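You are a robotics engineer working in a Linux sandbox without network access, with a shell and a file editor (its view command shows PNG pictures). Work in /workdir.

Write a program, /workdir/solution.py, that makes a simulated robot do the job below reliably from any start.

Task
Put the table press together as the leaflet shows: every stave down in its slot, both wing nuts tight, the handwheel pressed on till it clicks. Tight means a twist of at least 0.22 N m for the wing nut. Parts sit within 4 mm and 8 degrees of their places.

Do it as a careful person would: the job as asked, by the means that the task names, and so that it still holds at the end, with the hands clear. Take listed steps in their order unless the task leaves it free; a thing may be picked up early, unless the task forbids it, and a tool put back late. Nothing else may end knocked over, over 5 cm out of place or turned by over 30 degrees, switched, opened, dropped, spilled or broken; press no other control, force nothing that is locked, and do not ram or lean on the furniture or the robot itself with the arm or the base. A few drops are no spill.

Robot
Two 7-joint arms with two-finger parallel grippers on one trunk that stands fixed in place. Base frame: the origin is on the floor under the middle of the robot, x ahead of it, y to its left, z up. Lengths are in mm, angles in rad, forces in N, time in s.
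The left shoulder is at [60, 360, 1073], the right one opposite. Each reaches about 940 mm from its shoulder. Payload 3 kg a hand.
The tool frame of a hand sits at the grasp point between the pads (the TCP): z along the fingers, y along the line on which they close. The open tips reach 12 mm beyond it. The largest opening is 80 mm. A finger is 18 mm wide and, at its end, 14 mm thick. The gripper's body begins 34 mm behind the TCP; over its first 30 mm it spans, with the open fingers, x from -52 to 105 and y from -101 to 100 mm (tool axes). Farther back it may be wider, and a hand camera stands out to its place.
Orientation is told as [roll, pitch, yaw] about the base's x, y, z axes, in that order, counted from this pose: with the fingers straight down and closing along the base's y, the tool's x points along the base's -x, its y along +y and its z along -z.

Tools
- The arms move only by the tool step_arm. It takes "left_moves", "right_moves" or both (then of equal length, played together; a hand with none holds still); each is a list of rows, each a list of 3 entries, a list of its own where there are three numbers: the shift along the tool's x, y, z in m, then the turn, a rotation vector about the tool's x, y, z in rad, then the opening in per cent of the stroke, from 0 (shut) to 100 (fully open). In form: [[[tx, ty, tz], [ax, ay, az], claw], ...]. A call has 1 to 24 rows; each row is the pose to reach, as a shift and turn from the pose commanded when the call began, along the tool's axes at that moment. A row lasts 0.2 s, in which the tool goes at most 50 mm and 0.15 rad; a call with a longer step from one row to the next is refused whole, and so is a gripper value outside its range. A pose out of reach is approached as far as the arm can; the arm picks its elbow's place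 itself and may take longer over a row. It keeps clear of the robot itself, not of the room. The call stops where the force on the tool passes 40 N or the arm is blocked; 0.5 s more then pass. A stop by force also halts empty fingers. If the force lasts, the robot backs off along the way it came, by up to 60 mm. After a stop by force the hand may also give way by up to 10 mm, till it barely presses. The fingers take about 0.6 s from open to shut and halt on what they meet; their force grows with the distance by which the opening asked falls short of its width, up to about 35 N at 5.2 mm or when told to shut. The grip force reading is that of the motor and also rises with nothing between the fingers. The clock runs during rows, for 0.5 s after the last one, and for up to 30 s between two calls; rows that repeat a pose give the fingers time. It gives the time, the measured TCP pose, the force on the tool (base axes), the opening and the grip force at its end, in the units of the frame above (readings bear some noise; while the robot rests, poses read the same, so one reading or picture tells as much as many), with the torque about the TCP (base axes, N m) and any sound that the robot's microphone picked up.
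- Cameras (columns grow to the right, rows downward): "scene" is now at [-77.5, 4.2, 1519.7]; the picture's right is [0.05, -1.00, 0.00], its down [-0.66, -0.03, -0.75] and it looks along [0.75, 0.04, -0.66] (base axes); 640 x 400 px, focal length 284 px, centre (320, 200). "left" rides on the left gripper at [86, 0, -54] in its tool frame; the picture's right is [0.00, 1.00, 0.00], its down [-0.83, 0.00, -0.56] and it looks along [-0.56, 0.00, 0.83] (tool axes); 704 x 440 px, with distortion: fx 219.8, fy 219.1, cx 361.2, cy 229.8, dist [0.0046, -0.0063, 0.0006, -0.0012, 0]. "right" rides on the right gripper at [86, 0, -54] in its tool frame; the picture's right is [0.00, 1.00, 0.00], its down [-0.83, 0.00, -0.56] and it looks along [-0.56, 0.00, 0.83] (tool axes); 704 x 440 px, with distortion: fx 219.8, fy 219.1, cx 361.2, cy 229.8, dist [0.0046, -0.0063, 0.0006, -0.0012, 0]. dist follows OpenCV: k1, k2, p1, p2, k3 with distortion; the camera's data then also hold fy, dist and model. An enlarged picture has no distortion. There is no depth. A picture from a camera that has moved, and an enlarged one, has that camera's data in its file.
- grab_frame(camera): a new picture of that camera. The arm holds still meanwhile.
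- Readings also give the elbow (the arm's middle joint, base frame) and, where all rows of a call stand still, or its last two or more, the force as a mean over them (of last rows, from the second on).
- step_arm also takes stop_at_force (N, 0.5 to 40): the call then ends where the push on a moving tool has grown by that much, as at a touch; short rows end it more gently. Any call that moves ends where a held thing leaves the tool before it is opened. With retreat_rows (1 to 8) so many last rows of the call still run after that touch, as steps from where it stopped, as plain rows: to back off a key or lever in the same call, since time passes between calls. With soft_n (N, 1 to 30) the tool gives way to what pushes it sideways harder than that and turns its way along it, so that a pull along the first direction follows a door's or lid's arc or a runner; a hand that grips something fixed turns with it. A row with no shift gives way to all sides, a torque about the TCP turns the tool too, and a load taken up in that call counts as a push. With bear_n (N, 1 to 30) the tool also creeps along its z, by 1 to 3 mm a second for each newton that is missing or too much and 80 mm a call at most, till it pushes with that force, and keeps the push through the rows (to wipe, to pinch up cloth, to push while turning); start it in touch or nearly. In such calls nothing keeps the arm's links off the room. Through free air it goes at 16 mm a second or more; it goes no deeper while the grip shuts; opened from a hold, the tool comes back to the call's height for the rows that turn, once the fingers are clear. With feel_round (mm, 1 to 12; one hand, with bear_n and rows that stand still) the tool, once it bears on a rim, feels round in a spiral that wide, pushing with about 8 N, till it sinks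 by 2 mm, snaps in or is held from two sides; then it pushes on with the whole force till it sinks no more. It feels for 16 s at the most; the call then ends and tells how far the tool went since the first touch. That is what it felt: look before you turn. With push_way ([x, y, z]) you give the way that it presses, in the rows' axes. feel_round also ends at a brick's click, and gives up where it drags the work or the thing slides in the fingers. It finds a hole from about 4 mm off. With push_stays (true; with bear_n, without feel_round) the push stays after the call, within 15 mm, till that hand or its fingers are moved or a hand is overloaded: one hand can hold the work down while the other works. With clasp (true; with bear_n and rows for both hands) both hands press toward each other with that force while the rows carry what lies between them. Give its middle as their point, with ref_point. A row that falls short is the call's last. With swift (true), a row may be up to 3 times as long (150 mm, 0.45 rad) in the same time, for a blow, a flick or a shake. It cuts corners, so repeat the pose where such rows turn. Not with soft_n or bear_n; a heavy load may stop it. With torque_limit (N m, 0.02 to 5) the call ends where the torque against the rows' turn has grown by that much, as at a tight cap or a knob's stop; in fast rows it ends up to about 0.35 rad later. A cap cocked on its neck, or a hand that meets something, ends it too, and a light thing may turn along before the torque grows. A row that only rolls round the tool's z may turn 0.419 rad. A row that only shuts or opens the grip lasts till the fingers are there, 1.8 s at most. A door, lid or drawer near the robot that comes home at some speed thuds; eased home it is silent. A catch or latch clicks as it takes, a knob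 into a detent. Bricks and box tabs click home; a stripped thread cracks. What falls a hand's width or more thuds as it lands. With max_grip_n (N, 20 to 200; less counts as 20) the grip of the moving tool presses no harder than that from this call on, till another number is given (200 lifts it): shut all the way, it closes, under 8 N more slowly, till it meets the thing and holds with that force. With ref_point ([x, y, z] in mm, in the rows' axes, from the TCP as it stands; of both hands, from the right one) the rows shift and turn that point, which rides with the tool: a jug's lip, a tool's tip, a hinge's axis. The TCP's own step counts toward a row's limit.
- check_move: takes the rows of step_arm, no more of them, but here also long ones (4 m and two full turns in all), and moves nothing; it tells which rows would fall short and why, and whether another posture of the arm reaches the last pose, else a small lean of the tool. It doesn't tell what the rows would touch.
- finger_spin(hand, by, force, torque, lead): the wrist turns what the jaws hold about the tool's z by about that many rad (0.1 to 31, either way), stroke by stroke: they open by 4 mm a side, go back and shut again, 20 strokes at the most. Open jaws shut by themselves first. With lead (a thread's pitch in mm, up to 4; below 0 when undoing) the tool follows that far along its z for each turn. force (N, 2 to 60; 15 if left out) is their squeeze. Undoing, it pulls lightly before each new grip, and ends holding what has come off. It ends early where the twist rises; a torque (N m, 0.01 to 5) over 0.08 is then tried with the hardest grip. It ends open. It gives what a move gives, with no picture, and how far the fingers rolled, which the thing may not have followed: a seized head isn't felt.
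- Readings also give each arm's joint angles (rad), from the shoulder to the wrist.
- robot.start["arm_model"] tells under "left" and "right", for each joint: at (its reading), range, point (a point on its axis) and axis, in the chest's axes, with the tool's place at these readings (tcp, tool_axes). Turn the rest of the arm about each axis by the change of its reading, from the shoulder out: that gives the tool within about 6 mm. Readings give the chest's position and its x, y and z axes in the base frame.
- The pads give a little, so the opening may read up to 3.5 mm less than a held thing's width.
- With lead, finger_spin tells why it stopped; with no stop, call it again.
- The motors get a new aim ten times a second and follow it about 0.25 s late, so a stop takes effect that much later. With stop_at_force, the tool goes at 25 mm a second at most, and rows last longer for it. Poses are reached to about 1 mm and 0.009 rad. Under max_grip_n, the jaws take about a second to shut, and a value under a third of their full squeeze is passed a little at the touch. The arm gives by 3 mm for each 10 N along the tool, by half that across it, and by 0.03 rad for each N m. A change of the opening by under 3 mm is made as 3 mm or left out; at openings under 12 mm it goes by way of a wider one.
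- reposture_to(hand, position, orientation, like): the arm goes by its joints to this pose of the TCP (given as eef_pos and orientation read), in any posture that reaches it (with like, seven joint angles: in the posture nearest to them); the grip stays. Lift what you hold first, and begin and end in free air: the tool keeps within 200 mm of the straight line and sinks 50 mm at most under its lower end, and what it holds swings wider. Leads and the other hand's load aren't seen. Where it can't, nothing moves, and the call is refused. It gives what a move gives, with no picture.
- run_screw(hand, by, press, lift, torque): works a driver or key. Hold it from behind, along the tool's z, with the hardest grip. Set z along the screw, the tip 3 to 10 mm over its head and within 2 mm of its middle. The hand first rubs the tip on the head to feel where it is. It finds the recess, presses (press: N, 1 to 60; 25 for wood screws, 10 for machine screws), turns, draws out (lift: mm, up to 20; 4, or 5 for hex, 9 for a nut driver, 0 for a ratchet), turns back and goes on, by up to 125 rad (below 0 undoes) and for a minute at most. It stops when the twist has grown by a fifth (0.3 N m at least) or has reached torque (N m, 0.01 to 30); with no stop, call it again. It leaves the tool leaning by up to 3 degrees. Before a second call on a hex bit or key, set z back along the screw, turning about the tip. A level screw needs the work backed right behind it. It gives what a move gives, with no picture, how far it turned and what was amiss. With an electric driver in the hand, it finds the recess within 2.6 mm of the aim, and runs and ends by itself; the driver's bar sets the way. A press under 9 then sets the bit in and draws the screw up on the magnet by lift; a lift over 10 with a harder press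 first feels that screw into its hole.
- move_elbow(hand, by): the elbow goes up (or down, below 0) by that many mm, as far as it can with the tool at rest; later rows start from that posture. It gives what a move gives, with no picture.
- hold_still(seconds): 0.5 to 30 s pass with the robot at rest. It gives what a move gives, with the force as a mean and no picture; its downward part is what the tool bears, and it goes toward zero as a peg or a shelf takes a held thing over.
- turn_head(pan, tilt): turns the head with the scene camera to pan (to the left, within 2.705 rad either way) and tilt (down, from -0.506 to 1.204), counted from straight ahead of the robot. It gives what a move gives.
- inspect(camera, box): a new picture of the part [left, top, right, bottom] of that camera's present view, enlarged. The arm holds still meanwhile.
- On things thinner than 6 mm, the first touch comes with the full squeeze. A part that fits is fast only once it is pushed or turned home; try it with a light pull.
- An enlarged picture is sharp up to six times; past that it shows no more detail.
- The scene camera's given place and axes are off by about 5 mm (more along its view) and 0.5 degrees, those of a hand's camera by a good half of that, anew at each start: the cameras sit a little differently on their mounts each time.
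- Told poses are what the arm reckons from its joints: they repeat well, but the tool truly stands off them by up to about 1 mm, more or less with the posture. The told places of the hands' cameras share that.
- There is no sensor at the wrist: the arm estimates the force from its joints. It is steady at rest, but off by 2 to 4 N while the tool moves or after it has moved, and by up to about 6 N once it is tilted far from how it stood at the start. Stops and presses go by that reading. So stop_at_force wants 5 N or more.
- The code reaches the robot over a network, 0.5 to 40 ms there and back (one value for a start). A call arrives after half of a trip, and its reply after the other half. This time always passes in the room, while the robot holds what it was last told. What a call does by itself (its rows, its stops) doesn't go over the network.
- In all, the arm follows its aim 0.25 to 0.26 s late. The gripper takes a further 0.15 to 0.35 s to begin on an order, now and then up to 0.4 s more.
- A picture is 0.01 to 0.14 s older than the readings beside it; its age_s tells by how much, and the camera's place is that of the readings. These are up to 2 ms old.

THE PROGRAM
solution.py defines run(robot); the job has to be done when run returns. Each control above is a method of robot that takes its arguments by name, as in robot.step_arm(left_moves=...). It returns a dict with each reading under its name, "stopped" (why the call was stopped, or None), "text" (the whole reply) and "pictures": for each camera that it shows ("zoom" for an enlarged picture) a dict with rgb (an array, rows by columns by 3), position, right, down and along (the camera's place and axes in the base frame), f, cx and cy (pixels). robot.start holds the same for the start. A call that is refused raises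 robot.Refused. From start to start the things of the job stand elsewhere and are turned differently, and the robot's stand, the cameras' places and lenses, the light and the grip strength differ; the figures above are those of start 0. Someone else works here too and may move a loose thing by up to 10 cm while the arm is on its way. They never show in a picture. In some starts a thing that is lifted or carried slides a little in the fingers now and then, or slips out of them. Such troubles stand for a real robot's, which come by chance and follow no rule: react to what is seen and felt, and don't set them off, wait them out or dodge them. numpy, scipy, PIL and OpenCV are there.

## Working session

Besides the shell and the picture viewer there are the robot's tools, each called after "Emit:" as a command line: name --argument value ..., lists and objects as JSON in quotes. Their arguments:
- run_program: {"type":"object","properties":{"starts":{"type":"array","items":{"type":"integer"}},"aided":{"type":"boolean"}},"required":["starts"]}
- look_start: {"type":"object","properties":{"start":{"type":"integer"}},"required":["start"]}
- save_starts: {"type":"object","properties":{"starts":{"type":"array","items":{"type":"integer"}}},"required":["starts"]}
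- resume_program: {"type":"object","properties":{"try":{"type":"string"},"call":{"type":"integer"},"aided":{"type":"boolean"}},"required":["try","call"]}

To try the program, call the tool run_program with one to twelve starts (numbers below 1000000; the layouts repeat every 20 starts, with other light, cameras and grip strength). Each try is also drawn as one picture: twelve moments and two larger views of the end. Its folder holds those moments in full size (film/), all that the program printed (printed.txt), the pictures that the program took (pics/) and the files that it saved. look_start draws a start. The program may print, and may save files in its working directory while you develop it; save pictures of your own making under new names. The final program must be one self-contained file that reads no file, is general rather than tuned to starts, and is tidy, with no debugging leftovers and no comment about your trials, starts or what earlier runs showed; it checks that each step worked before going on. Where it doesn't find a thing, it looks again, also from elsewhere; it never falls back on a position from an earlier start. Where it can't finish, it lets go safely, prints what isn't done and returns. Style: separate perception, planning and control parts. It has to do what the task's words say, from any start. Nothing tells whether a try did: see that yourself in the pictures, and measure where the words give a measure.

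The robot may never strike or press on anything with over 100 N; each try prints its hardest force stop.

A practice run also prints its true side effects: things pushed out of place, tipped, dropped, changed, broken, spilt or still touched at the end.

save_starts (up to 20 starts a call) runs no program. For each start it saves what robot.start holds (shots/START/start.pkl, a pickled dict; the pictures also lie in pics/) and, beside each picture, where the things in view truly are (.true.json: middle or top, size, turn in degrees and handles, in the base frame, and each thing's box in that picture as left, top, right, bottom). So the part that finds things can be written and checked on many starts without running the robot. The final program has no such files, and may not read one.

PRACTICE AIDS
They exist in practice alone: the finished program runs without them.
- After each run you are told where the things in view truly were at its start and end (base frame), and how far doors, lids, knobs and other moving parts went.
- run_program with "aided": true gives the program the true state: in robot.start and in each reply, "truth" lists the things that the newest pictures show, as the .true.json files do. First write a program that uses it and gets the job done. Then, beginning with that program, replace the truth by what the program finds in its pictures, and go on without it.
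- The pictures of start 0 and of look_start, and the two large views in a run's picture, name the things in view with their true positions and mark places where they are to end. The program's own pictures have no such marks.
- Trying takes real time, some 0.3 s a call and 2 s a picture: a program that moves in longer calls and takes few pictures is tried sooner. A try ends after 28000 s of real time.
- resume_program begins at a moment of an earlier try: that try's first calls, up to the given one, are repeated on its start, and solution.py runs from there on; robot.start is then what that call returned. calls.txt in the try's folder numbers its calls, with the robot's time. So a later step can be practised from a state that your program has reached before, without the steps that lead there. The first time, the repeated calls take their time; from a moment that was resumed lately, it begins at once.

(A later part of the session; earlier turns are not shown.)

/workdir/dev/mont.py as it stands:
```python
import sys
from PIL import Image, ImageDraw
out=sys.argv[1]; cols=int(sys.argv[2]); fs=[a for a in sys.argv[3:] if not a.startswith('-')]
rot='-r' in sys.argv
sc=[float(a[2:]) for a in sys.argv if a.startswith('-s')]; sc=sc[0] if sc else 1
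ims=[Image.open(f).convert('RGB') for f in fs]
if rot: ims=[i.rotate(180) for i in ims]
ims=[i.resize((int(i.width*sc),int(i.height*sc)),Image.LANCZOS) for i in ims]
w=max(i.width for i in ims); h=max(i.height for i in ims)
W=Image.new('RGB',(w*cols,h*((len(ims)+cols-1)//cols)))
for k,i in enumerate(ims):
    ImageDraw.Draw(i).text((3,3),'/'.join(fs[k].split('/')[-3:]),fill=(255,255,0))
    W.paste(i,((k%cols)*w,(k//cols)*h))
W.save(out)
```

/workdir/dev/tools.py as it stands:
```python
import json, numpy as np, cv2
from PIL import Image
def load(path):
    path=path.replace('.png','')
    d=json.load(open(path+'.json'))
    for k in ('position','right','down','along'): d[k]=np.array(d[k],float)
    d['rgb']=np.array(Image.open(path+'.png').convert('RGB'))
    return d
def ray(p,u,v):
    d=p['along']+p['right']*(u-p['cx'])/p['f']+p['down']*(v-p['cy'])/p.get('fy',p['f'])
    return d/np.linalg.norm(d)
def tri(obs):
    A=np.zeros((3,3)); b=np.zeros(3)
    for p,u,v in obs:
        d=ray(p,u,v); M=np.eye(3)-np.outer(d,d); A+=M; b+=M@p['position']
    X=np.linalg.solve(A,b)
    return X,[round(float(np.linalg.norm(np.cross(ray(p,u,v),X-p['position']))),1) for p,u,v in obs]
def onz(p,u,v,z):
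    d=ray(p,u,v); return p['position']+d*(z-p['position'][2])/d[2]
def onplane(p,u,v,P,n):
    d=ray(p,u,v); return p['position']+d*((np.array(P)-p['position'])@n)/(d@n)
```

Emit:
run_program --starts '[0]'

```text
start 0: the program ran to its end; ended at 81 s after 60 calls; force stops 0; side effects: none; picture: runs/006_start0/film.png
truly, at the start (base frame, mm): strainer plate middle [911.0, 445.0, 754.0], turned 148.0 degrees; hoop middle [866.0, 246.0, 755.0], turned 92.0 degrees; press head middle [886.0, -135.0, 797.0], turned -103.0 degrees; stave middle [628.0, 414.0, 798.0], turned -85.0 degrees; stave middle [632.0, 368.0, 798.0], turned -85.0 degrees; stave middle [637.0, 322.0, 798.0], turned -85.0 degrees; stave middle [641.0, 276.0, 798.0], turned -85.0 degrees; stave middle [674.0, 418.0, 798.0], turned -85.0 degrees; stave middle [678.0, 372.0, 798.0], turned -85.0 degrees; stave middle [682.0, 326.0, 798.0], turned -85.0 degrees; stave middle [687.0, 281.0, 798.0], turned -85.0 degrees; stave middle [719.0, 422.0, 798.0], turned -85.0 degrees; stave middle [724.0, 377.0, 798.0], turned -85.0 degrees; stave middle [728.0, 331.0, 798.0], turned -85.0 degrees; stave middle [733.0, 285.0, 798.0], turned -85.0 degrees; washer middle [644.0, -273.0, 762.0], turned -77.0 degrees
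truly, at the end (base frame, mm): strainer plate middle [911.0, 445.0, 754.0], turned 148.0 degrees; hoop middle [866.0, 246.0, 755.0], turned 92.0 degrees; press head middle [886.0, -135.0, 797.0], turned -103.0 degrees; stave middle [628.0, 414.0, 798.0], turned -85.0 degrees; stave middle [632.0, 368.0, 798.0], turned -85.0 degrees; stave middle [637.0, 322.0, 798.0], turned -85.0 degrees; stave middle [641.0, 276.0, 798.0], turned -85.0 degrees; stave middle [674.0, 418.0, 798.0], turned -85.0 degrees; stave middle [678.0, 372.0, 798.0], turned -85.0 degrees; stave middle [682.0, 326.0, 798.0], turned -85.0 degrees; stave middle [687.0, 281.0, 798.0], turned -85.0 degrees; stave middle [719.0, 422.0, 798.0], turned -85.0 degrees; stave middle [724.0, 377.0, 798.0], turned -85.0 degrees; stave middle [728.0, 331.0, 798.0], turned -85.0 degrees; stave middle [733.0, 285.0, 798.0], turned -85.0 degrees; washer middle [644.0, -273.0, 762.0], turned -77.0 degrees
780 every row is in reach
790 every row is in reach
800 every row is in reach
810 right hand would fall short: row 1 (row 1: the arm is stretched; short by 10.0 mm and 0.0 rad; no clear posture reaches the last pose from here; it does with the tool turned by [0.367, -0.367, 0.0] rad about the base axes)
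{'stopped': None, 'right hand would fall short': 'row 1 (row 1: the arm is stretched; short by 10.0 mm and 0.0 rad; no clear posture reaches the last pose from here; it does with the tool turned by [0.367, -0.367, 0.0] rad about the base axes)', 'pictures': {}}
right look [790, 51, 790] 0 55 tcp [710.  51. 975.] [-0.1 -0.1 -0.6]
right look [790, 51, 790] -50 55 tcp [739. 112. 975.] [-13.1 -26.5   0.5]
right look [790, 51, 790] 50 55 tcp [739. -10. 975.] [ 0.1  0.2 -0.7]
right look [790, 51, 790] 90 55 tcp [790. -29. 975.] [-1.  -1.4 -0.6]
right look [790, 51, 790] 30 70 tcp [765.  36. 989.] [ 23.9 -66.3 -14.4]
right look [790, 51, 790] 20 30 tcp [649.  -0. 924.] [ 0.3 -0.4  0. ]
right look [728, 51, 790] 20 75 tcp [722.  49. 971.] [-15.   -9.8 -10.2]
right look [852, 51, 790] 20 50 tcp [762.  18. 967.] [-0.2  0.2  0.6]
right look [790, -51, 945] 20 10 tcp [ 698.  -85. 1004.] [ 0.2 -0.4 -0.3]
right look [790, -51, 945] 60 50 tcp [ 771.  -84. 1053.] [-0.2  0.1 -0.3]
right look [886, -135, 830] 0 5 tcp [ 743. -135.  883.] [ 0.2  0.1 -0.9]
right look [886, -135, 790] 50 45 tcp [ 829. -203.  937.] [-0.2  0.5 -0.1]
right look [690, -280, 765] 0 50 tcp [ 659. -280.  865.] [-1.1 -1.   0.4]
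right look [690, -280, 765] 70 50 tcp [ 679. -309.  865.] [ 0.  -0.6  0.7]
right look [690, -280, 765] -60 50 tcp [ 674. -253.  865.] [ 0.5  0.4 -0.4]
right look [690, -280, 765] 20 80 tcp [ 712. -272.  868.] [-1.2 -0.3  0. ]
right look [690, -280, 765] 100 20 tcp [ 703. -356.  836.] [ 0.7 -0.2  0.3]
left look [866, 246, 755] -20 50 tcp [801. 270. 901.] [-0.1 -0.8 -0.8]
left look [866, 246, 755] -60 35 tcp [813. 337. 878.] [ 0.6 -1.  -1.1]
left look [911, 445, 755] 0 50 tcp [861. 445. 878.] [ 0.9 -1.   1.2]
left look [911, 445, 755] -60 25 tcp [862. 530. 846.] [-0.7 -0.4 -1.6]
left look [680, 350, 810] 0 50 tcp [578. 350. 995.] [ 0.5 -0.8  0.1]
left look [680, 350, 810] -60 50 tcp [629. 438. 995.] [-0.4 -0.2 -0.1]
left look [680, 350, 810] 0 15 tcp [491. 350. 903.] [ 0.5 -0.2 -0.1]
52.46879315376282
```

```bash
cd /workdir/runs/006_start0/pics; ls *zoom.png | tr '\n' ' '; L=($(ls *zoom.png)); python3 ../../../dev/mont.py /tmp/m.png 3 -r ${L[0]} ${L[6]} ${L[7]} ${L[8]} ${L[9]} ${L[10]} ${L[15]} ${L[16]} ${L[18]}
```

```text
008_zoom.png 011_zoom.png 013_zoom.png 015_zoom.png 018_zoom.png 020_zoom.png 023_zoom.png 025_zoom.png 027_zoom.png 030_zoom.png 034_zoom.png 036_zoom.png 040_zoom.png 042_zoom.png 045_zoom.png 047_zoom.png 050_zoom.png 055_zoom.png 058_zoom.png 061_zoom.png 064_zoom.png 067_zoom.png 070_zoom.png 073_zoom.png 
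```

View /tmp/m.png

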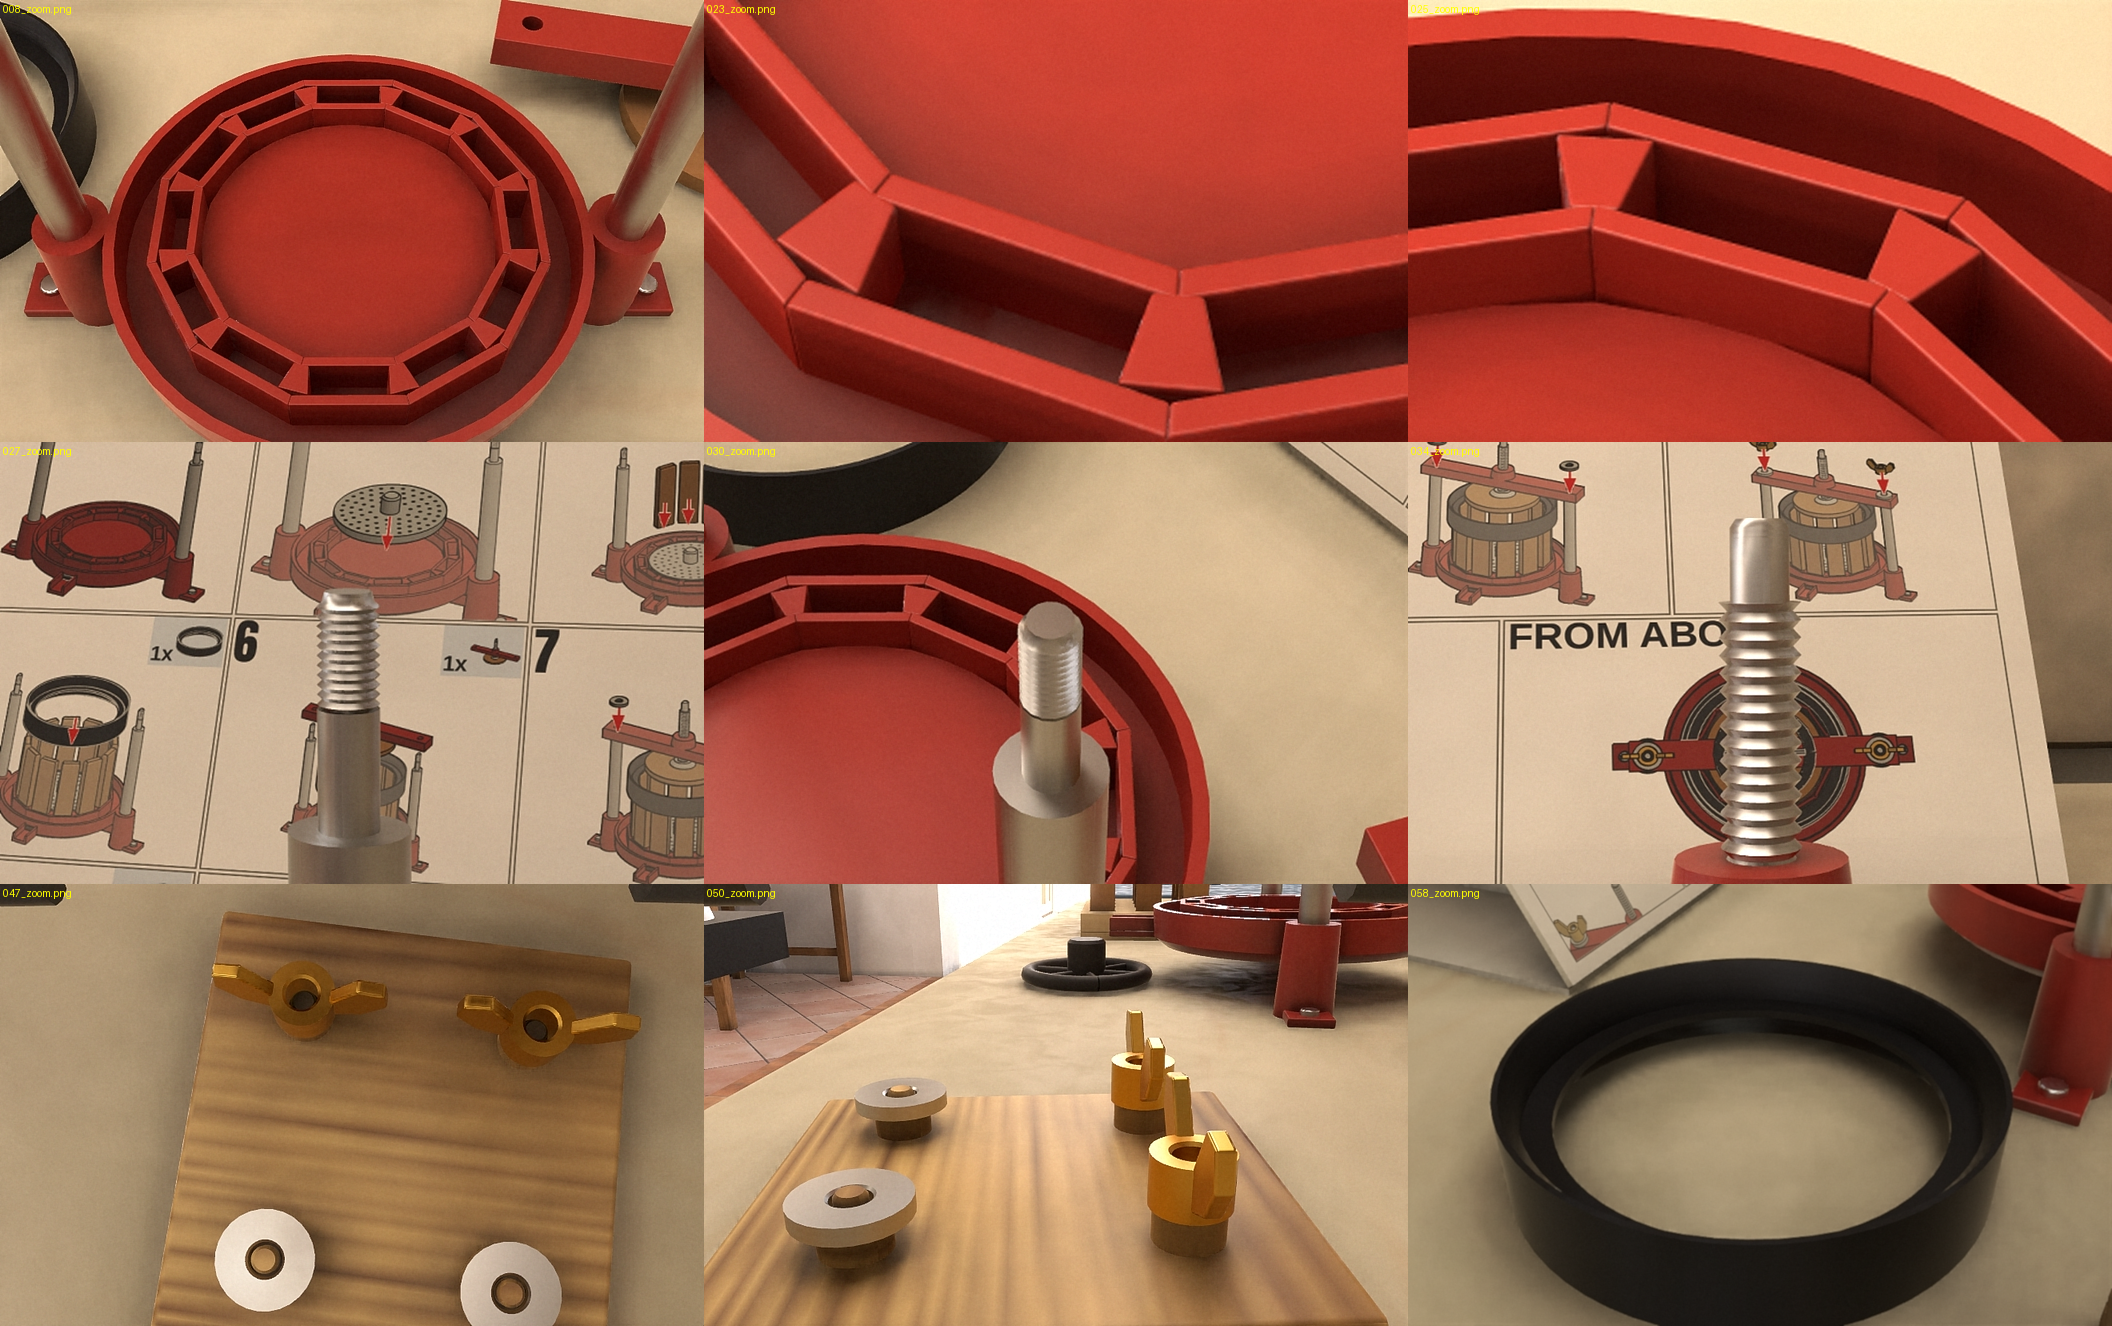

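```bash
cd /workdir; cat > dev/measure.py <<'EOF'
"""Fit part dimensions to several calibrated pictures."""
import sys; sys.path.insert(0,'/workdir/dev')
from tools import *
from scipy.spatial.transform import Rotation as Rot
np.set_printoptions(precision=2,suppress=True,linewidth=150)
def Rz(a): return Rot.from_euler('z',a).as_matrix()
class E:
    def __init__(s): s.P=[];s.T=[];s.r=[];s.sol=[]
    def add(s,P,T,r=0): s.P.append(P); s.T.append(np.broadcast_to(T,P.shape)); s.r.append(np.full(len(P),r))
    def line(s,a,b,n=5,r=0):
        a=np.array(a,float);b=np.array(b,float); t=(np.arange(n)+1)/(n+1)
        for q in ([r,-r] if r else [0]): s.add(a+t[:,None]*(b-a),(b-a)/np.linalg.norm(b-a),q)
    def circ(s,c,R,n=36,r=0):
        a=(np.arange(n)+.3)*2*np.pi/n
        for q in ([r,-r] if r else [0]): s.add(np.array(c)+R*np.c_[np.cos(a),np.sin(a),0*a],np.c_[-np.sin(a),np.cos(a),0*a],q)
    def poly(s,pts,n=5):
        for i in range(len(pts)): s.line(pts[i],pts[(i+1)%len(pts)],n)
    def cyl(s,c,r,z0,z1,bore=0): s.sol.append(('c',np.array([c[0],c[1],(z0+z1)/2]),np.array([r,bore,(z1-z0)/2]),np.eye(3)))
    def box(s,c,h,R=np.eye(3)): s.sol.append(('b',np.array(c,float),np.array(h,float),R))
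    def boxe(s,c,h,n=5):
        c=np.array(c,float)
        for ax in range(3):
            for u in(-1,1):
                for v in (-1,1):
                    d=np.roll([1,u,v],ax)*h; e=np.roll([-1,u,v],ax)*h; s.line(c+d,c+e,n)
        s.box(c,h)
    def done(s): s.P=np.vstack(s.P); s.T=np.vstack(s.T); s.r=np.concatenate(s.r); return s
def hidden(P,eye,sol,eps=.3):
    out=np.zeros(len(P),bool)
    for k,c,h,R in sol:
        o=(P-c)@R; d=(eye-P)@R; d=d/np.linalg.norm(d,axis=1)[:,None]+1e-9
        def slab(i):
            a=(-(h[i]-eps)-o[:,i])/d[:,i]; b=((h[i]-eps)-o[:,i])/d[:,i]; return np.minimum(a,b),np.maximum(a,b)
        def rnd(r):
            A=(d[:,:2]**2).sum(1);B=(o[:,:2]*d[:,:2]).sum(1);C=(o[:,:2]**2).sum(1)-r*r; D=B*B-A*C; q=np.sqrt(np.maximum(D,0))
            return np.where(D>0,(-B-q)/A,1e9),np.where(D>0,(-B+q)/A,-1e9)
        iv=[slab(2)]+([slab(0),slab(1)] if k=='b' else [rnd(h[0]-eps)])
        lo=np.maximum(np.max([i[0] for i in iv],0),0); hi=np.min([i[1] for i in iv],0); m=hi>lo
        if k=='c' and h[1]>0:
            a,b=rnd(h[1]+eps); m&=~((a<=lo)&(b>=hi))
        out|=m
    return out
def predict(model,x,p,cal):
    e=model(x).done()
    Rc=np.c_[p['right'],p['down'],p['along']]
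    C=p['position']+Rc@cal[:3]; Rc=Rc@Rot.from_rotvec(cal[3:]*1e-3).as_matrix()
    Rp=Rz(np.radians(x['yaw'])); t=np.array([x['x'],x['y'],x['z']])
    eye=(C-t)@Rp
    s=np.cross(e.T,e.P-eye); s/=np.linalg.norm(s,axis=1)[:,None]
    P=e.P+s*e.r[:,None]
    def pr(Q):
        q=(Q@Rp.T+t-C)@Rc; return q[:,:2]/q[:,2:]*p['f']+[p['cx']-.5,p['cy']-.5],q[:,2]
    u,z=pr(P); tt=pr(P+e.T)[0]-u; tt/=np.linalg.norm(tt,axis=1)[:,None]
    return u,tt,z,P,eye,e
def search(img,u,tt,L):
    n=np.c_[-tt[:,1],tt[:,0]]; s=np.arange(-L-1,L+1.01,.5)
    prof=0
    for k in (-2,0,2):
        q=u[:,None]+s[None,:,None]*n[:,None]+k*tt[:,None]
        prof=prof+cv2.remap(img,q[...,0].astype('f4'),q[...,1].astype('f4'),cv2.INTER_LINEAR,borderMode=cv2.BORDER_REPLICATE)/3
    g=np.linalg.norm(prof[:,2:]-prof[:,:-2],axis=2); s=s[1:-1]
    pk=(g[:,1:-1]>=g[:,2:])&(g[:,1:-1]>g[:,:-2])&(g[:,1:-1]>1.5)
    sc=pk*np.sqrt(g[:,1:-1])*np.exp(-.5*(s[1:-1]/(L*.6))**2); i=sc.argmax(1)+1; r=np.arange(len(u))
    a,b,c=g[r,i-1],g[r,i],g[r,i+1]
    return s[i]+.25*(a-c)/np.minimum(a-2*b+c,-1e-6),n,sc.max(1)>0,b
def fit(model,x,free,pics,cal=None,fitcal=False,Ls=(10,8,6,4,3,3,2,2),out='/tmp/m.png',show=None,nuis=.3):
    x=dict(x); cal=np.zeros(6) if cal is None else np.array(cal,float); nv=len(pics); off=np.zeros((nv,6))
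    imgs=[cv2.GaussianBlur(p['rgb'].astype('f4'),(0,0),1) for p in pics]
    nf=len(free); N=nf+6+6*nv
    for L in Ls:
        H=np.zeros((N,N)); g=np.zeros(N); rs=[]; vis=[]
        for i,p in enumerate(pics):
            c=cal+off[i]
            u,tt,z,P,eye,e=predict(model,x,p,c); h,w=p['rgb'].shape[:2]
            ok=~hidden(P,eye,e.sol)&(u[:,0]>4)&(u[:,0]<w-4)&(u[:,1]>4)&(u[:,1]<h-4)
            r,n,f,st=search(imgs[i],u,tt,L); J=np.zeros((len(u),N))
            for k,nm in enumerate(free):
                y=dict(x); y[nm]+=.05; J[:,k]=((predict(model,y,p,c)[0]-u)*n).sum(1)/.05
            for k in range(6):
                d=np.zeros(6); d[k]=.05; J[:,nf+6+6*i+k]=((predict(model,x,p,c+d)[0]-u)*n).sum(1)/.05
                if fitcal: J[:,nf+k]=J[:,nf+6+6*i+k]
            wt=(ok&f)*np.minimum(st/6,1)/(1+(r/(L*.3))**2)**2/4
            H+=J.T@(J*wt[:,None]); g+=J.T@(wt*r); rs.append(np.median(np.abs(r[ok&f]))); vis.append((u,ok,f,r,n))
        pri=np.r_[np.full(nf,1e-2),[1/9]*3,[1/25]*3,np.tile([1/nuis**2]*3+[1/(2*nuis)**2]*3,nv)]
        cur=np.r_[np.zeros(nf),cal*fitcal,off.ravel()]
        H+=np.diag(pri); d=np.linalg.solve(H,g-pri*cur)
        for k,nm in enumerate(free): x[nm]+=d[k]
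        cal=cal+d[nf:nf+6]*fitcal; off+=d[nf+6:].reshape(nv,6)
    sd=np.sqrt(np.diag(np.linalg.inv(H)))
    print(' '.join(f'{k}={x[k]:.2f}({sd[i]:.2f})' for i,k in enumerate(free))); print('cal',cal,sd[nf:nf+6] if fitcal else '','res',np.array(rs)); print('off rms',np.sqrt((off**2).mean(0)))
    ims=[]
    for p,(u,ok,f,r,n) in zip(pics,vis):
        im=p['rgb'].copy()
        for q,o,ff,rr in zip(u,ok,f,r):
            if o: cv2.circle(im,(int(q[0]*16),int(q[1]*16)),16,(0,255,0) if ff and abs(rr)<1 else (0,128,255),-1,cv2.LINE_AA,4)
        ims.append(im[:440][::-1,::-1])
    if show is not None: ims=[ims[i] for i in show]
    c=2 if len(ims) in(2,4) else 3
    while len(ims)%c: ims.append(ims[0]*0)
    Image.fromarray(np.vstack([np.hstack(ims[i:i+c]) for i in range(0,len(ims),c)])).save(out)
    return x,cal
def P5(n): return load(f'/workdir/runs/005_start0/pics/{n:03d}_zoom')
def P6(n): return load(f'/workdir/runs/006_start0/pics/{n:03d}_zoom')
def P4(n): return load(f'/workdir/runs/004_start0/pics/{n:03d}_zoom')
EOF
cat > dev/m_base.py <<'EOF'
from measure import *
def base(x):
    e=E(); zt=x['zt']
    for k in range(12):
        R=Rz(k*np.pi/6)
        e.poly([R@[a,b,zt] for a,b in ((x['ri'],-x['hw']),(x['ri'],x['hw']),(x['ro'],x['hw']),(x['ro'],-x['hw']))],3)
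        for r in (x['ai'],x['ao']): e.line(R@[r,-r*.268,zt],R@[r,r*.268,zt],4)
        e.line(R@[x['ai'],-12,x['zf']],R@[x['ai'],12,x['zf']],4)
        e.box(R@[(x['ai']+x['ao'])/2,0,zt-8],[(x['ao']-x['ai'])/2,17,8],R)
    e.circ([0,0,x['zr']],x['Ro'],60); e.circ([0,0,x['zr']],x['Ri'],60); e.cyl([0,0],x['Ro'],28,x['zr'],x['Ri'])
    for s in (-1,1):
        c=[0,s*x['py']]
        e.circ(c+[x['zs']],x['rs'],20); e.line(c+[5],c+[x['zs']],6,x['rs']); e.cyl(c,x['rs'],0,x['zs'])
        e.circ(c+[x['zh']],x['rp'],16); e.line(c+[x['zs']],c+[x['zh']],14,x['rp']); e.cyl(c,x['rp'],0,x['zh'])
        e.circ(c+[x['ztop']],x['rtop'],12); e.line(c+[x['zh']],c+[x['zh']+17],6,x['rst']); e.cyl(c,x['rst'],0,x['ztop']-1)
    return e
x=dict(x=790,y=51,z=740,yaw=0,zt=49,ri=57,ro=67,hw=13,ai=54,ao=70.5,zf=41,zr=48,Ro=88,Ri=85,py=102.5,zs=48,rs=14,zh=183,rp=8,ztop=216,rtop=3,rst=4)
pics=[P6(n) for n in (8,11,13,15,18,20)]+[P5(12),P5(15)]
x,cal=fit(base,x,['x','y','yaw','zt','zr','zh','zs','py','ztop'],pics,fitcal=True,Ls=(14,12,10,8,6,5))
pics+=[P6(n) for n in (23,25,27,30)]
x,cal=fit(base,x,[k for k in x if k!='z'],pics,cal,fitcal=True,Ls=(8,6,5,4,4,3,3,3),show=[0,2,8,9,10,11])
EOF
cd dev; time python3 m_base.py
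```

```text
x=789.59(0.19) y=50.33(0.19) yaw=0.07(0.10) zt=51.06(0.12) zr=48.00(0.13) zh=181.47(0.23) zs=48.20(0.17) py=101.41(0.06) ztop=212.39(0.26)
cal [-1.2  -0.07  5.78  2.41  2.44  1.8 ] [0.37 0.26 0.2  0.61 1.11 1.22] res [0.57 0.52 0.55 0.54 0.55 0.45 0.39 0.35]
off rms [0.12 0.33 0.14 0.35 0.19 0.08]
x=789.60(0.18) y=50.44(0.18) yaw=0.05(0.09) zt=52.85(0.47) ri=57.27(0.11) ro=67.09(0.13) hw=12.88(0.04) ai=54.28(0.10) ao=70.40(0.13) zf=42.68(0.49) zr=49.98(0.47) Ro=88.45(0.16) Ri=84.40(0.16) py=101.50(0.18) zs=50.00(0.49) rs=13.87(0.07) zh=183.42(0.50) rp=7.96(0.04) ztop=214.24(0.51) rtop=2.99(0.06) rst=3.98(0.05)
cal [-1.07  1.21  4.23  2.45  2.26  2.32] [0.34 0.38 0.58 0.56 0.98 1.1 ] res [0.13 0.13 0.14 0.17 0.17 0.15 0.15 0.2  0.86 0.19 0.8  0.18]
off rms [0.11 0.17 0.06 0.18 0.15 0.06]
real	0m12.637s
user	0m21.408s
sys	0m0.248s
```

View /tmp/m.png

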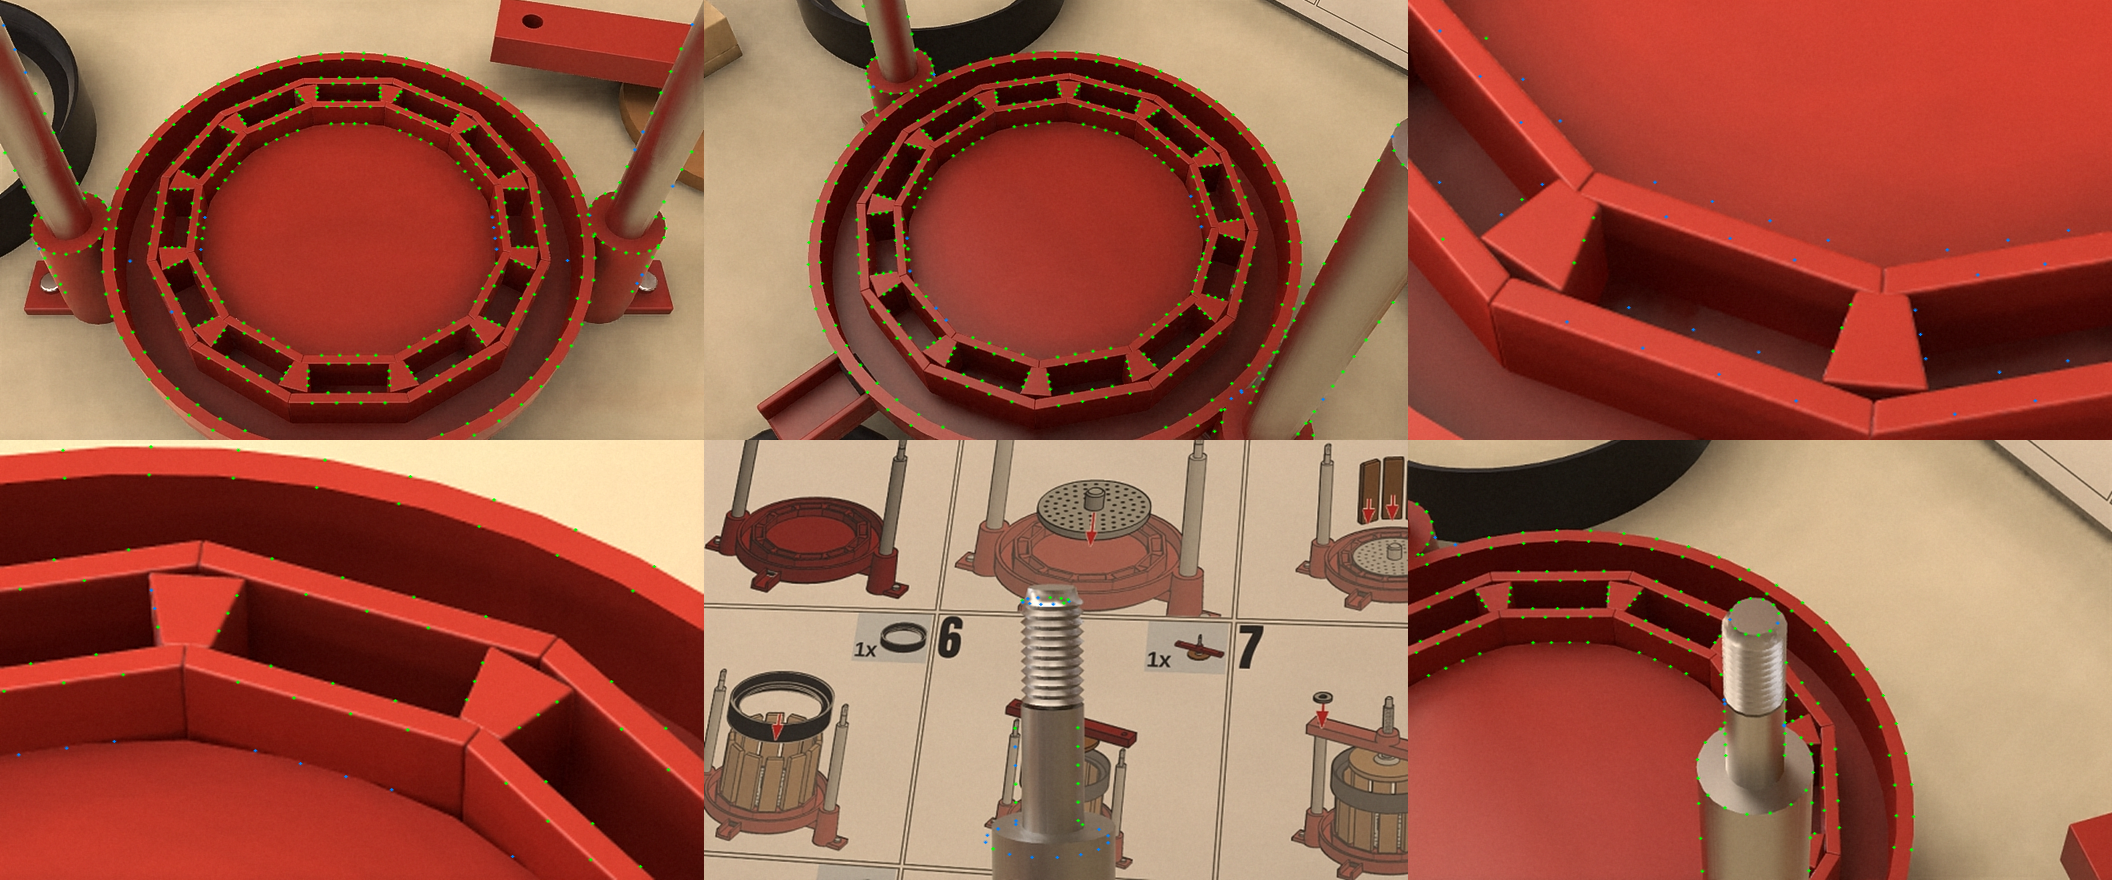

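```bash
cd /workdir/dev; cat > m_base2.py <<'EOF'
exec(open('m_base.py').read().split("x=dict")[0])
x=dict(x=789.6,y=50.4,z=740,yaw=0,zt=53,ri=57.27,ro=67.09,hw=12.88,ai=54.28,ao=70.4,zf=42.8,zr=50,Ro=88.45,Ri=84.4,py=101.5,zs=50,rs=13.87,zh=183.4,rp=8,ztop=215,rtop=3,rst=4)
pics=[P6(n) for n in (8,11,13,15,18,20)]+[P5(12),P5(15)]+[P6(n) for n in (25,30)]+[P4(23)]*0
x,cal=fit(base,x,[k for k in x if k!='z'],pics,[-1,1.2,4.2,2.4,2.3,2.3],fitcal=True,Ls=(4,3,3,3))
pics+=[P6(n) for n in (23,27)]
x,cal=fit(base,x,[k for k in x if k!='z'],pics,cal,fitcal=True,Ls=(14,12,10,8,6,5,4,3,3),show=[10,11],nuis=.5)
EOF
python3 m_base2.py; cat > m_parts.py <<'EOF'
from measure import *
import sys
CR=np.array(eval(sys.argv[1]))
def head(x):
    e=E()
    e.boxe([0,0,(x['b0']+x['b1'])/2],np.array([x['hl'],x['hw'],(x['b1']-x['b0'])/2]),10)
    for s in (-1,1): e.circ([s*x['hy'],0,x['b1']],x['hr'],16)
    e.circ([0,0,x['dz']],x['dr'],40); e.circ([0,0,0],x['dr'],40); e.cyl([0,0],x['dr'],0,x['dz'])
    e.circ([0,0,x['cz']],x['cr'],24); e.cyl([0,0],x['cr'],x['b1'],x['cz']); e.circ([0,0,x['b1']],x['cr0'],24)
    e.line([0,0,x['tz']-14],[0,0,x['tz']-2],6,x['tr']); e.circ([0,0,x['tz']],x['tr']-1,10); e.cyl([0,0],6,0,x['tz']-15); e.cyl([0,0],x['tr']-1,0,x['tz'])
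    return e
x=dict(x=885,y=-134.5,z=740,yaw=-102.5,b0=27,b1=43,hl=118,hw=13,hy=101.5,hr=4.8,dz=10,dr=52,cz=58,cr=15,cr0=16,tz=114,tr=4.5)
pics=[P5(23),P5(27),P6(36),P6(34),P5(31),P5(15)]
x,_=fit(head,x,[k for k in x if k!='z'],pics,CR,Ls=(14,12,10,8,6,5,4,3,3,3),out='/tmp/m1.png',show=[0,1,2])
def wheel(x):
    e=E()
    e.circ([0,0,x['rz']],x['R'],36,x['r']); e.circ([0,0,x['hz']],x['hr']-x['ch'],24); e.line([0,0,12],[0,0,x['hz']-3],6,x['hr']); e.cyl([0,0],x['hr'],0,x['hz']-1.5)
    for k in range(6): e.line(Rz(k*np.pi/3)@[15,0,x['sz']],Rz(k*np.pi/3)@[32,0,x['sz']],4,x['sr'])
    return e
x=dict(x=657,y=26.5,z=740,yaw=-11,rz=6,R=38,r=4.5,hz=30,hr=12,ch=1.5,sz=6,sr=2.5)
x,_=fit(wheel,x,[k for k in x if k!='z'],[P5(17),P5(19),P6(15)],CR,Ls=(14,12,10,8,6,5,4,3,3,3),out='/tmp/m2.png')
EOF

```

```text
Traceback (most recent call last):
  File "/workdir/dev/m_base2.py", line 3, in <module>
    pics=[P6(n) for n in (8,11,13,15,18,20)]+[P5(12),P5(15)]+[P6(n) for n in (25,30)]+[P4(23)]*0
                                                                                       ~~^^^^
  File "/workdir/dev/measure.py", line 104, in P4
    def P4(n): return load(f'/workdir/runs/004_start0/pics/{n:03d}_zoom')
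                      ~~~~^^^^^^^^^^^^^^^^^^^^^^^^^^^^^^^^^^^^^^^^^^^^^^^
  File "/workdir/dev/tools.py", line 5, in load
    d=json.load(open(path+'.json'))
                ~~~~^^^^^^^^^^^^^^
FileNotFoundError: [Errno 2] No such file or directory: '/workdir/runs/004_start0/pics/023_zoom.json'
```

```bash
cd /workdir/dev; sed -i 's/+\[P4(23)\]\*0//' m_base2.py; python3 m_base2.py
```

```text
x=789.50(0.19) y=50.43(0.19) yaw=0.07(0.09) zt=53.56(0.57) ri=57.53(0.16) ro=67.40(0.18) hw=12.93(0.05) ai=54.53(0.15) ao=70.72(0.19) zf=43.32(0.58) zr=50.67(0.56) Ro=88.85(0.24) Ri=84.78(0.22) py=101.96(0.26) zs=50.70(0.57) rs=13.94(0.08) zh=184.74(0.72) rp=7.99(0.04) ztop=215.77(0.77) rtop=2.99(0.06) rst=3.99(0.05)
cal [-1.09  1.68  2.29  2.48  2.43  2.04] [0.34 0.44 0.97 0.56 1.01 1.12] res [0.13 0.13 0.14 0.17 0.18 0.15 0.14 0.19 0.19 0.17]
off rms [0.11 0.08 0.08 0.12 0.15 0.06]
x=789.46(0.29) y=50.40(0.29) yaw=0.06(0.10) zt=53.59(0.66) ri=57.61(0.15) ro=67.51(0.18) hw=12.95(0.05) ai=54.62(0.14) ao=70.82(0.18) zf=43.37(0.68) zr=50.71(0.66) Ro=88.99(0.23) Ri=84.91(0.22) py=102.12(0.25) zs=50.73(0.67) rs=13.96(0.08) zh=184.96(0.67) rp=8.00(0.04) ztop=216.04(0.72) rtop=3.00(0.05) rst=4.00(0.05)
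cal [-1.09  1.68  1.78  2.43  2.37  2.09] [0.45 0.52 0.82 0.63 1.22 1.34] res [0.14 0.14 0.14 0.17 0.17 0.16 0.13 0.19 0.21 0.15 0.35 0.27]
off rms [0.13 0.08 0.11 0.16 0.17 0.12]
```

```bash
cd /workdir/dev; cat >> m_parts.py <<'EOF'
def washer(x):
    e=E(); e.circ([0,0,x['z1']],x['r'],30); e.circ([0,0,x['z0']],x['r'],30); e.circ([0,0,x['z1']],x['ri'],16); e.cyl([0,0],x['r'],x['z0'],x['z1']); return e
def nut(x):
    e=E(); e.circ([0,0,x['z1']],x['r'],24); e.circ([0,0,x['z0']],x['r'],24); e.circ([0,0,x['z1']],x['ri'],16); e.cyl([0,0],x['r'],x['z0'],x['z1'])
    for s in (-1,1):
        for t in (-1,1):
            pts=[[s*x['r'],t*x['t'],x['za']],[s*x['xb'],t*x['t'],x['zb']],[s*x['xc'],t*x['t'],x['zc']],[s*x['xd'],t*x['t'],x['zd']],[s*x['xe'],t*x['t'],x['zd']],[s*x['r'],t*x['t'],x['zf']]]
            for i in range(5): e.line(pts[i],pts[i+1],4)
        e.box([s*14,0,x['z1']+1],[4,x['t'],4])
    return e
pics=[P6(n) for n in (40,42,45,47,50)]+[P5(31),P4(28)]
for X,Y in ((644.5,-273),(656,-326)):
    x=dict(x=X,y=Y,z=740,yaw=0,z0=20,z1=24,r=13,ri=5.2)
    fit(washer,x,['x','y','z0','z1','r','ri'],pics,CR,Ls=(14,12,10,8,6,5,4,3,3,3),out='/tmp/m3.png',show=[0,4,5])
for X,Y,yaw in ((712.5,-257.5,-77),(724,-310,-85)):
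    x=dict(x=X,y=Y,z=740,yaw=yaw,z0=21,z1=33,r=8,ri=5,t=1.7,za=24,xb=15,zb=28,xc=20,zc=36,xd=19,zd=42,xe=13,zf=33)
    fit(nut,x,[k for k in x if k!='z'],pics,CR,Ls=(14,12,10,8,6,5,4,3,3,3),out='/tmp/m4.png' if X<720 else '/tmp/m5.png',show=[0,4,5])
EOF
python3 m_parts.py "[-1.09,1.68,2.0,2.43,2.37,2.09]"; python3 -c "
from PIL import Image; import numpy as np
Image.fromarray(np.vstack([np.array(Image.open(f'/tmp/m{i}.png')) for i in (1,2,4)])).save('/tmp/m.png')"
```

```text
x=885.23(0.27) y=-134.05(0.17) yaw=-102.69(0.08) b0=27.04(0.22) b1=42.75(0.17) hl=117.82(0.15) hw=13.93(0.14) hy=101.97(0.20) hr=4.66(0.13) dz=10.82(0.19) dr=51.95(0.13) cz=56.86(0.18) cr=14.89(0.12) cr0=16.82(0.18) tz=115.01(0.19) tr=4.96(0.09)
cal [-1.09  1.68  2.    2.43  2.37  2.09]  res [0.17 0.17 0.14 0.17 0.28 0.26]
off rms [0.08 0.18 0.07 0.27 0.07 0.06]
x=657.82(0.25) y=26.16(0.22) yaw=-12.17(0.15) rz=6.23(0.35) R=38.33(0.13) r=4.39(0.08) hz=31.06(0.32) hr=13.11(0.12) ch=2.18(0.14) sz=7.18(0.37) sr=2.80(0.06)
cal [-1.09  1.68  2.    2.43  2.37  2.09]  res [0.6 0.3 0.7]
off rms [0.02 0.02 0.02 0.03 0.03 0.01]
x=643.68(0.15) y=-272.81(0.14) z0=21.22(0.21) z1=25.26(0.19) r=12.97(0.04) ri=5.09(0.06)
cal [-1.09  1.68  2.    2.43  2.37  2.09]  res [0.22 0.07 0.12 0.12 0.14 0.1  0.14]
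off rms [0.1  0.17 0.03 0.11 0.07 0.01]
x=655.87(0.20) y=-326.36(0.19) z0=20.30(0.32) z1=23.96(0.23) r=12.94(0.12) ri=5.00(0.17)
cal [-1.09  1.68  2.    2.43  2.37  2.09]  res [1.03 1.29 1.46 1.08 1.03 0.76 1.07]
off rms [0.03 0.04 0.01 0.03 0.02 0.01]
x=711.87(0.18) y=-257.56(0.15) yaw=-77.45(0.17) z0=21.22(0.22) z1=33.29(0.19) r=8.94(0.06) ri=5.11(0.07) t=1.72(0.05) za=24.00(0.34) xb=16.83(0.52) zb=27.29(0.48) xc=23.13(0.19) zc=35.70(0.41) xd=21.31(0.26) zd=43.69(0.20) xe=14.76(0.24) zf=35.26(0.40)
cal [-1.09  1.68  2.    2.43  2.37  2.09]  res [0.36 0.26 0.31 0.26 0.48 0.2  0.24]
off rms [0.09 0.18 0.05 0.16 0.08 0.01]
x=723.95(0.20) y=-309.90(0.17) yaw=-86.77(0.31) z0=20.75(0.35) z1=33.26(0.23) r=7.29(0.12) ri=5.21(0.17) t=1.51(0.08) za=23.05(1.11) xb=18.19(0.93) zb=32.82(1.76) xc=19.17(1.17) zc=35.03(3.30) xd=20.91(0.40) zd=41.90(0.32) xe=13.09(0.42) zf=31.57(0.90)
cal [-1.09  1.68  2.    2.43  2.37  2.09]  res [0.94 1.23 1.59 1.12 0.9  1.16 1.35]
off rms [0.05 0.11 0.01 0.08 0.04 0.02]
```

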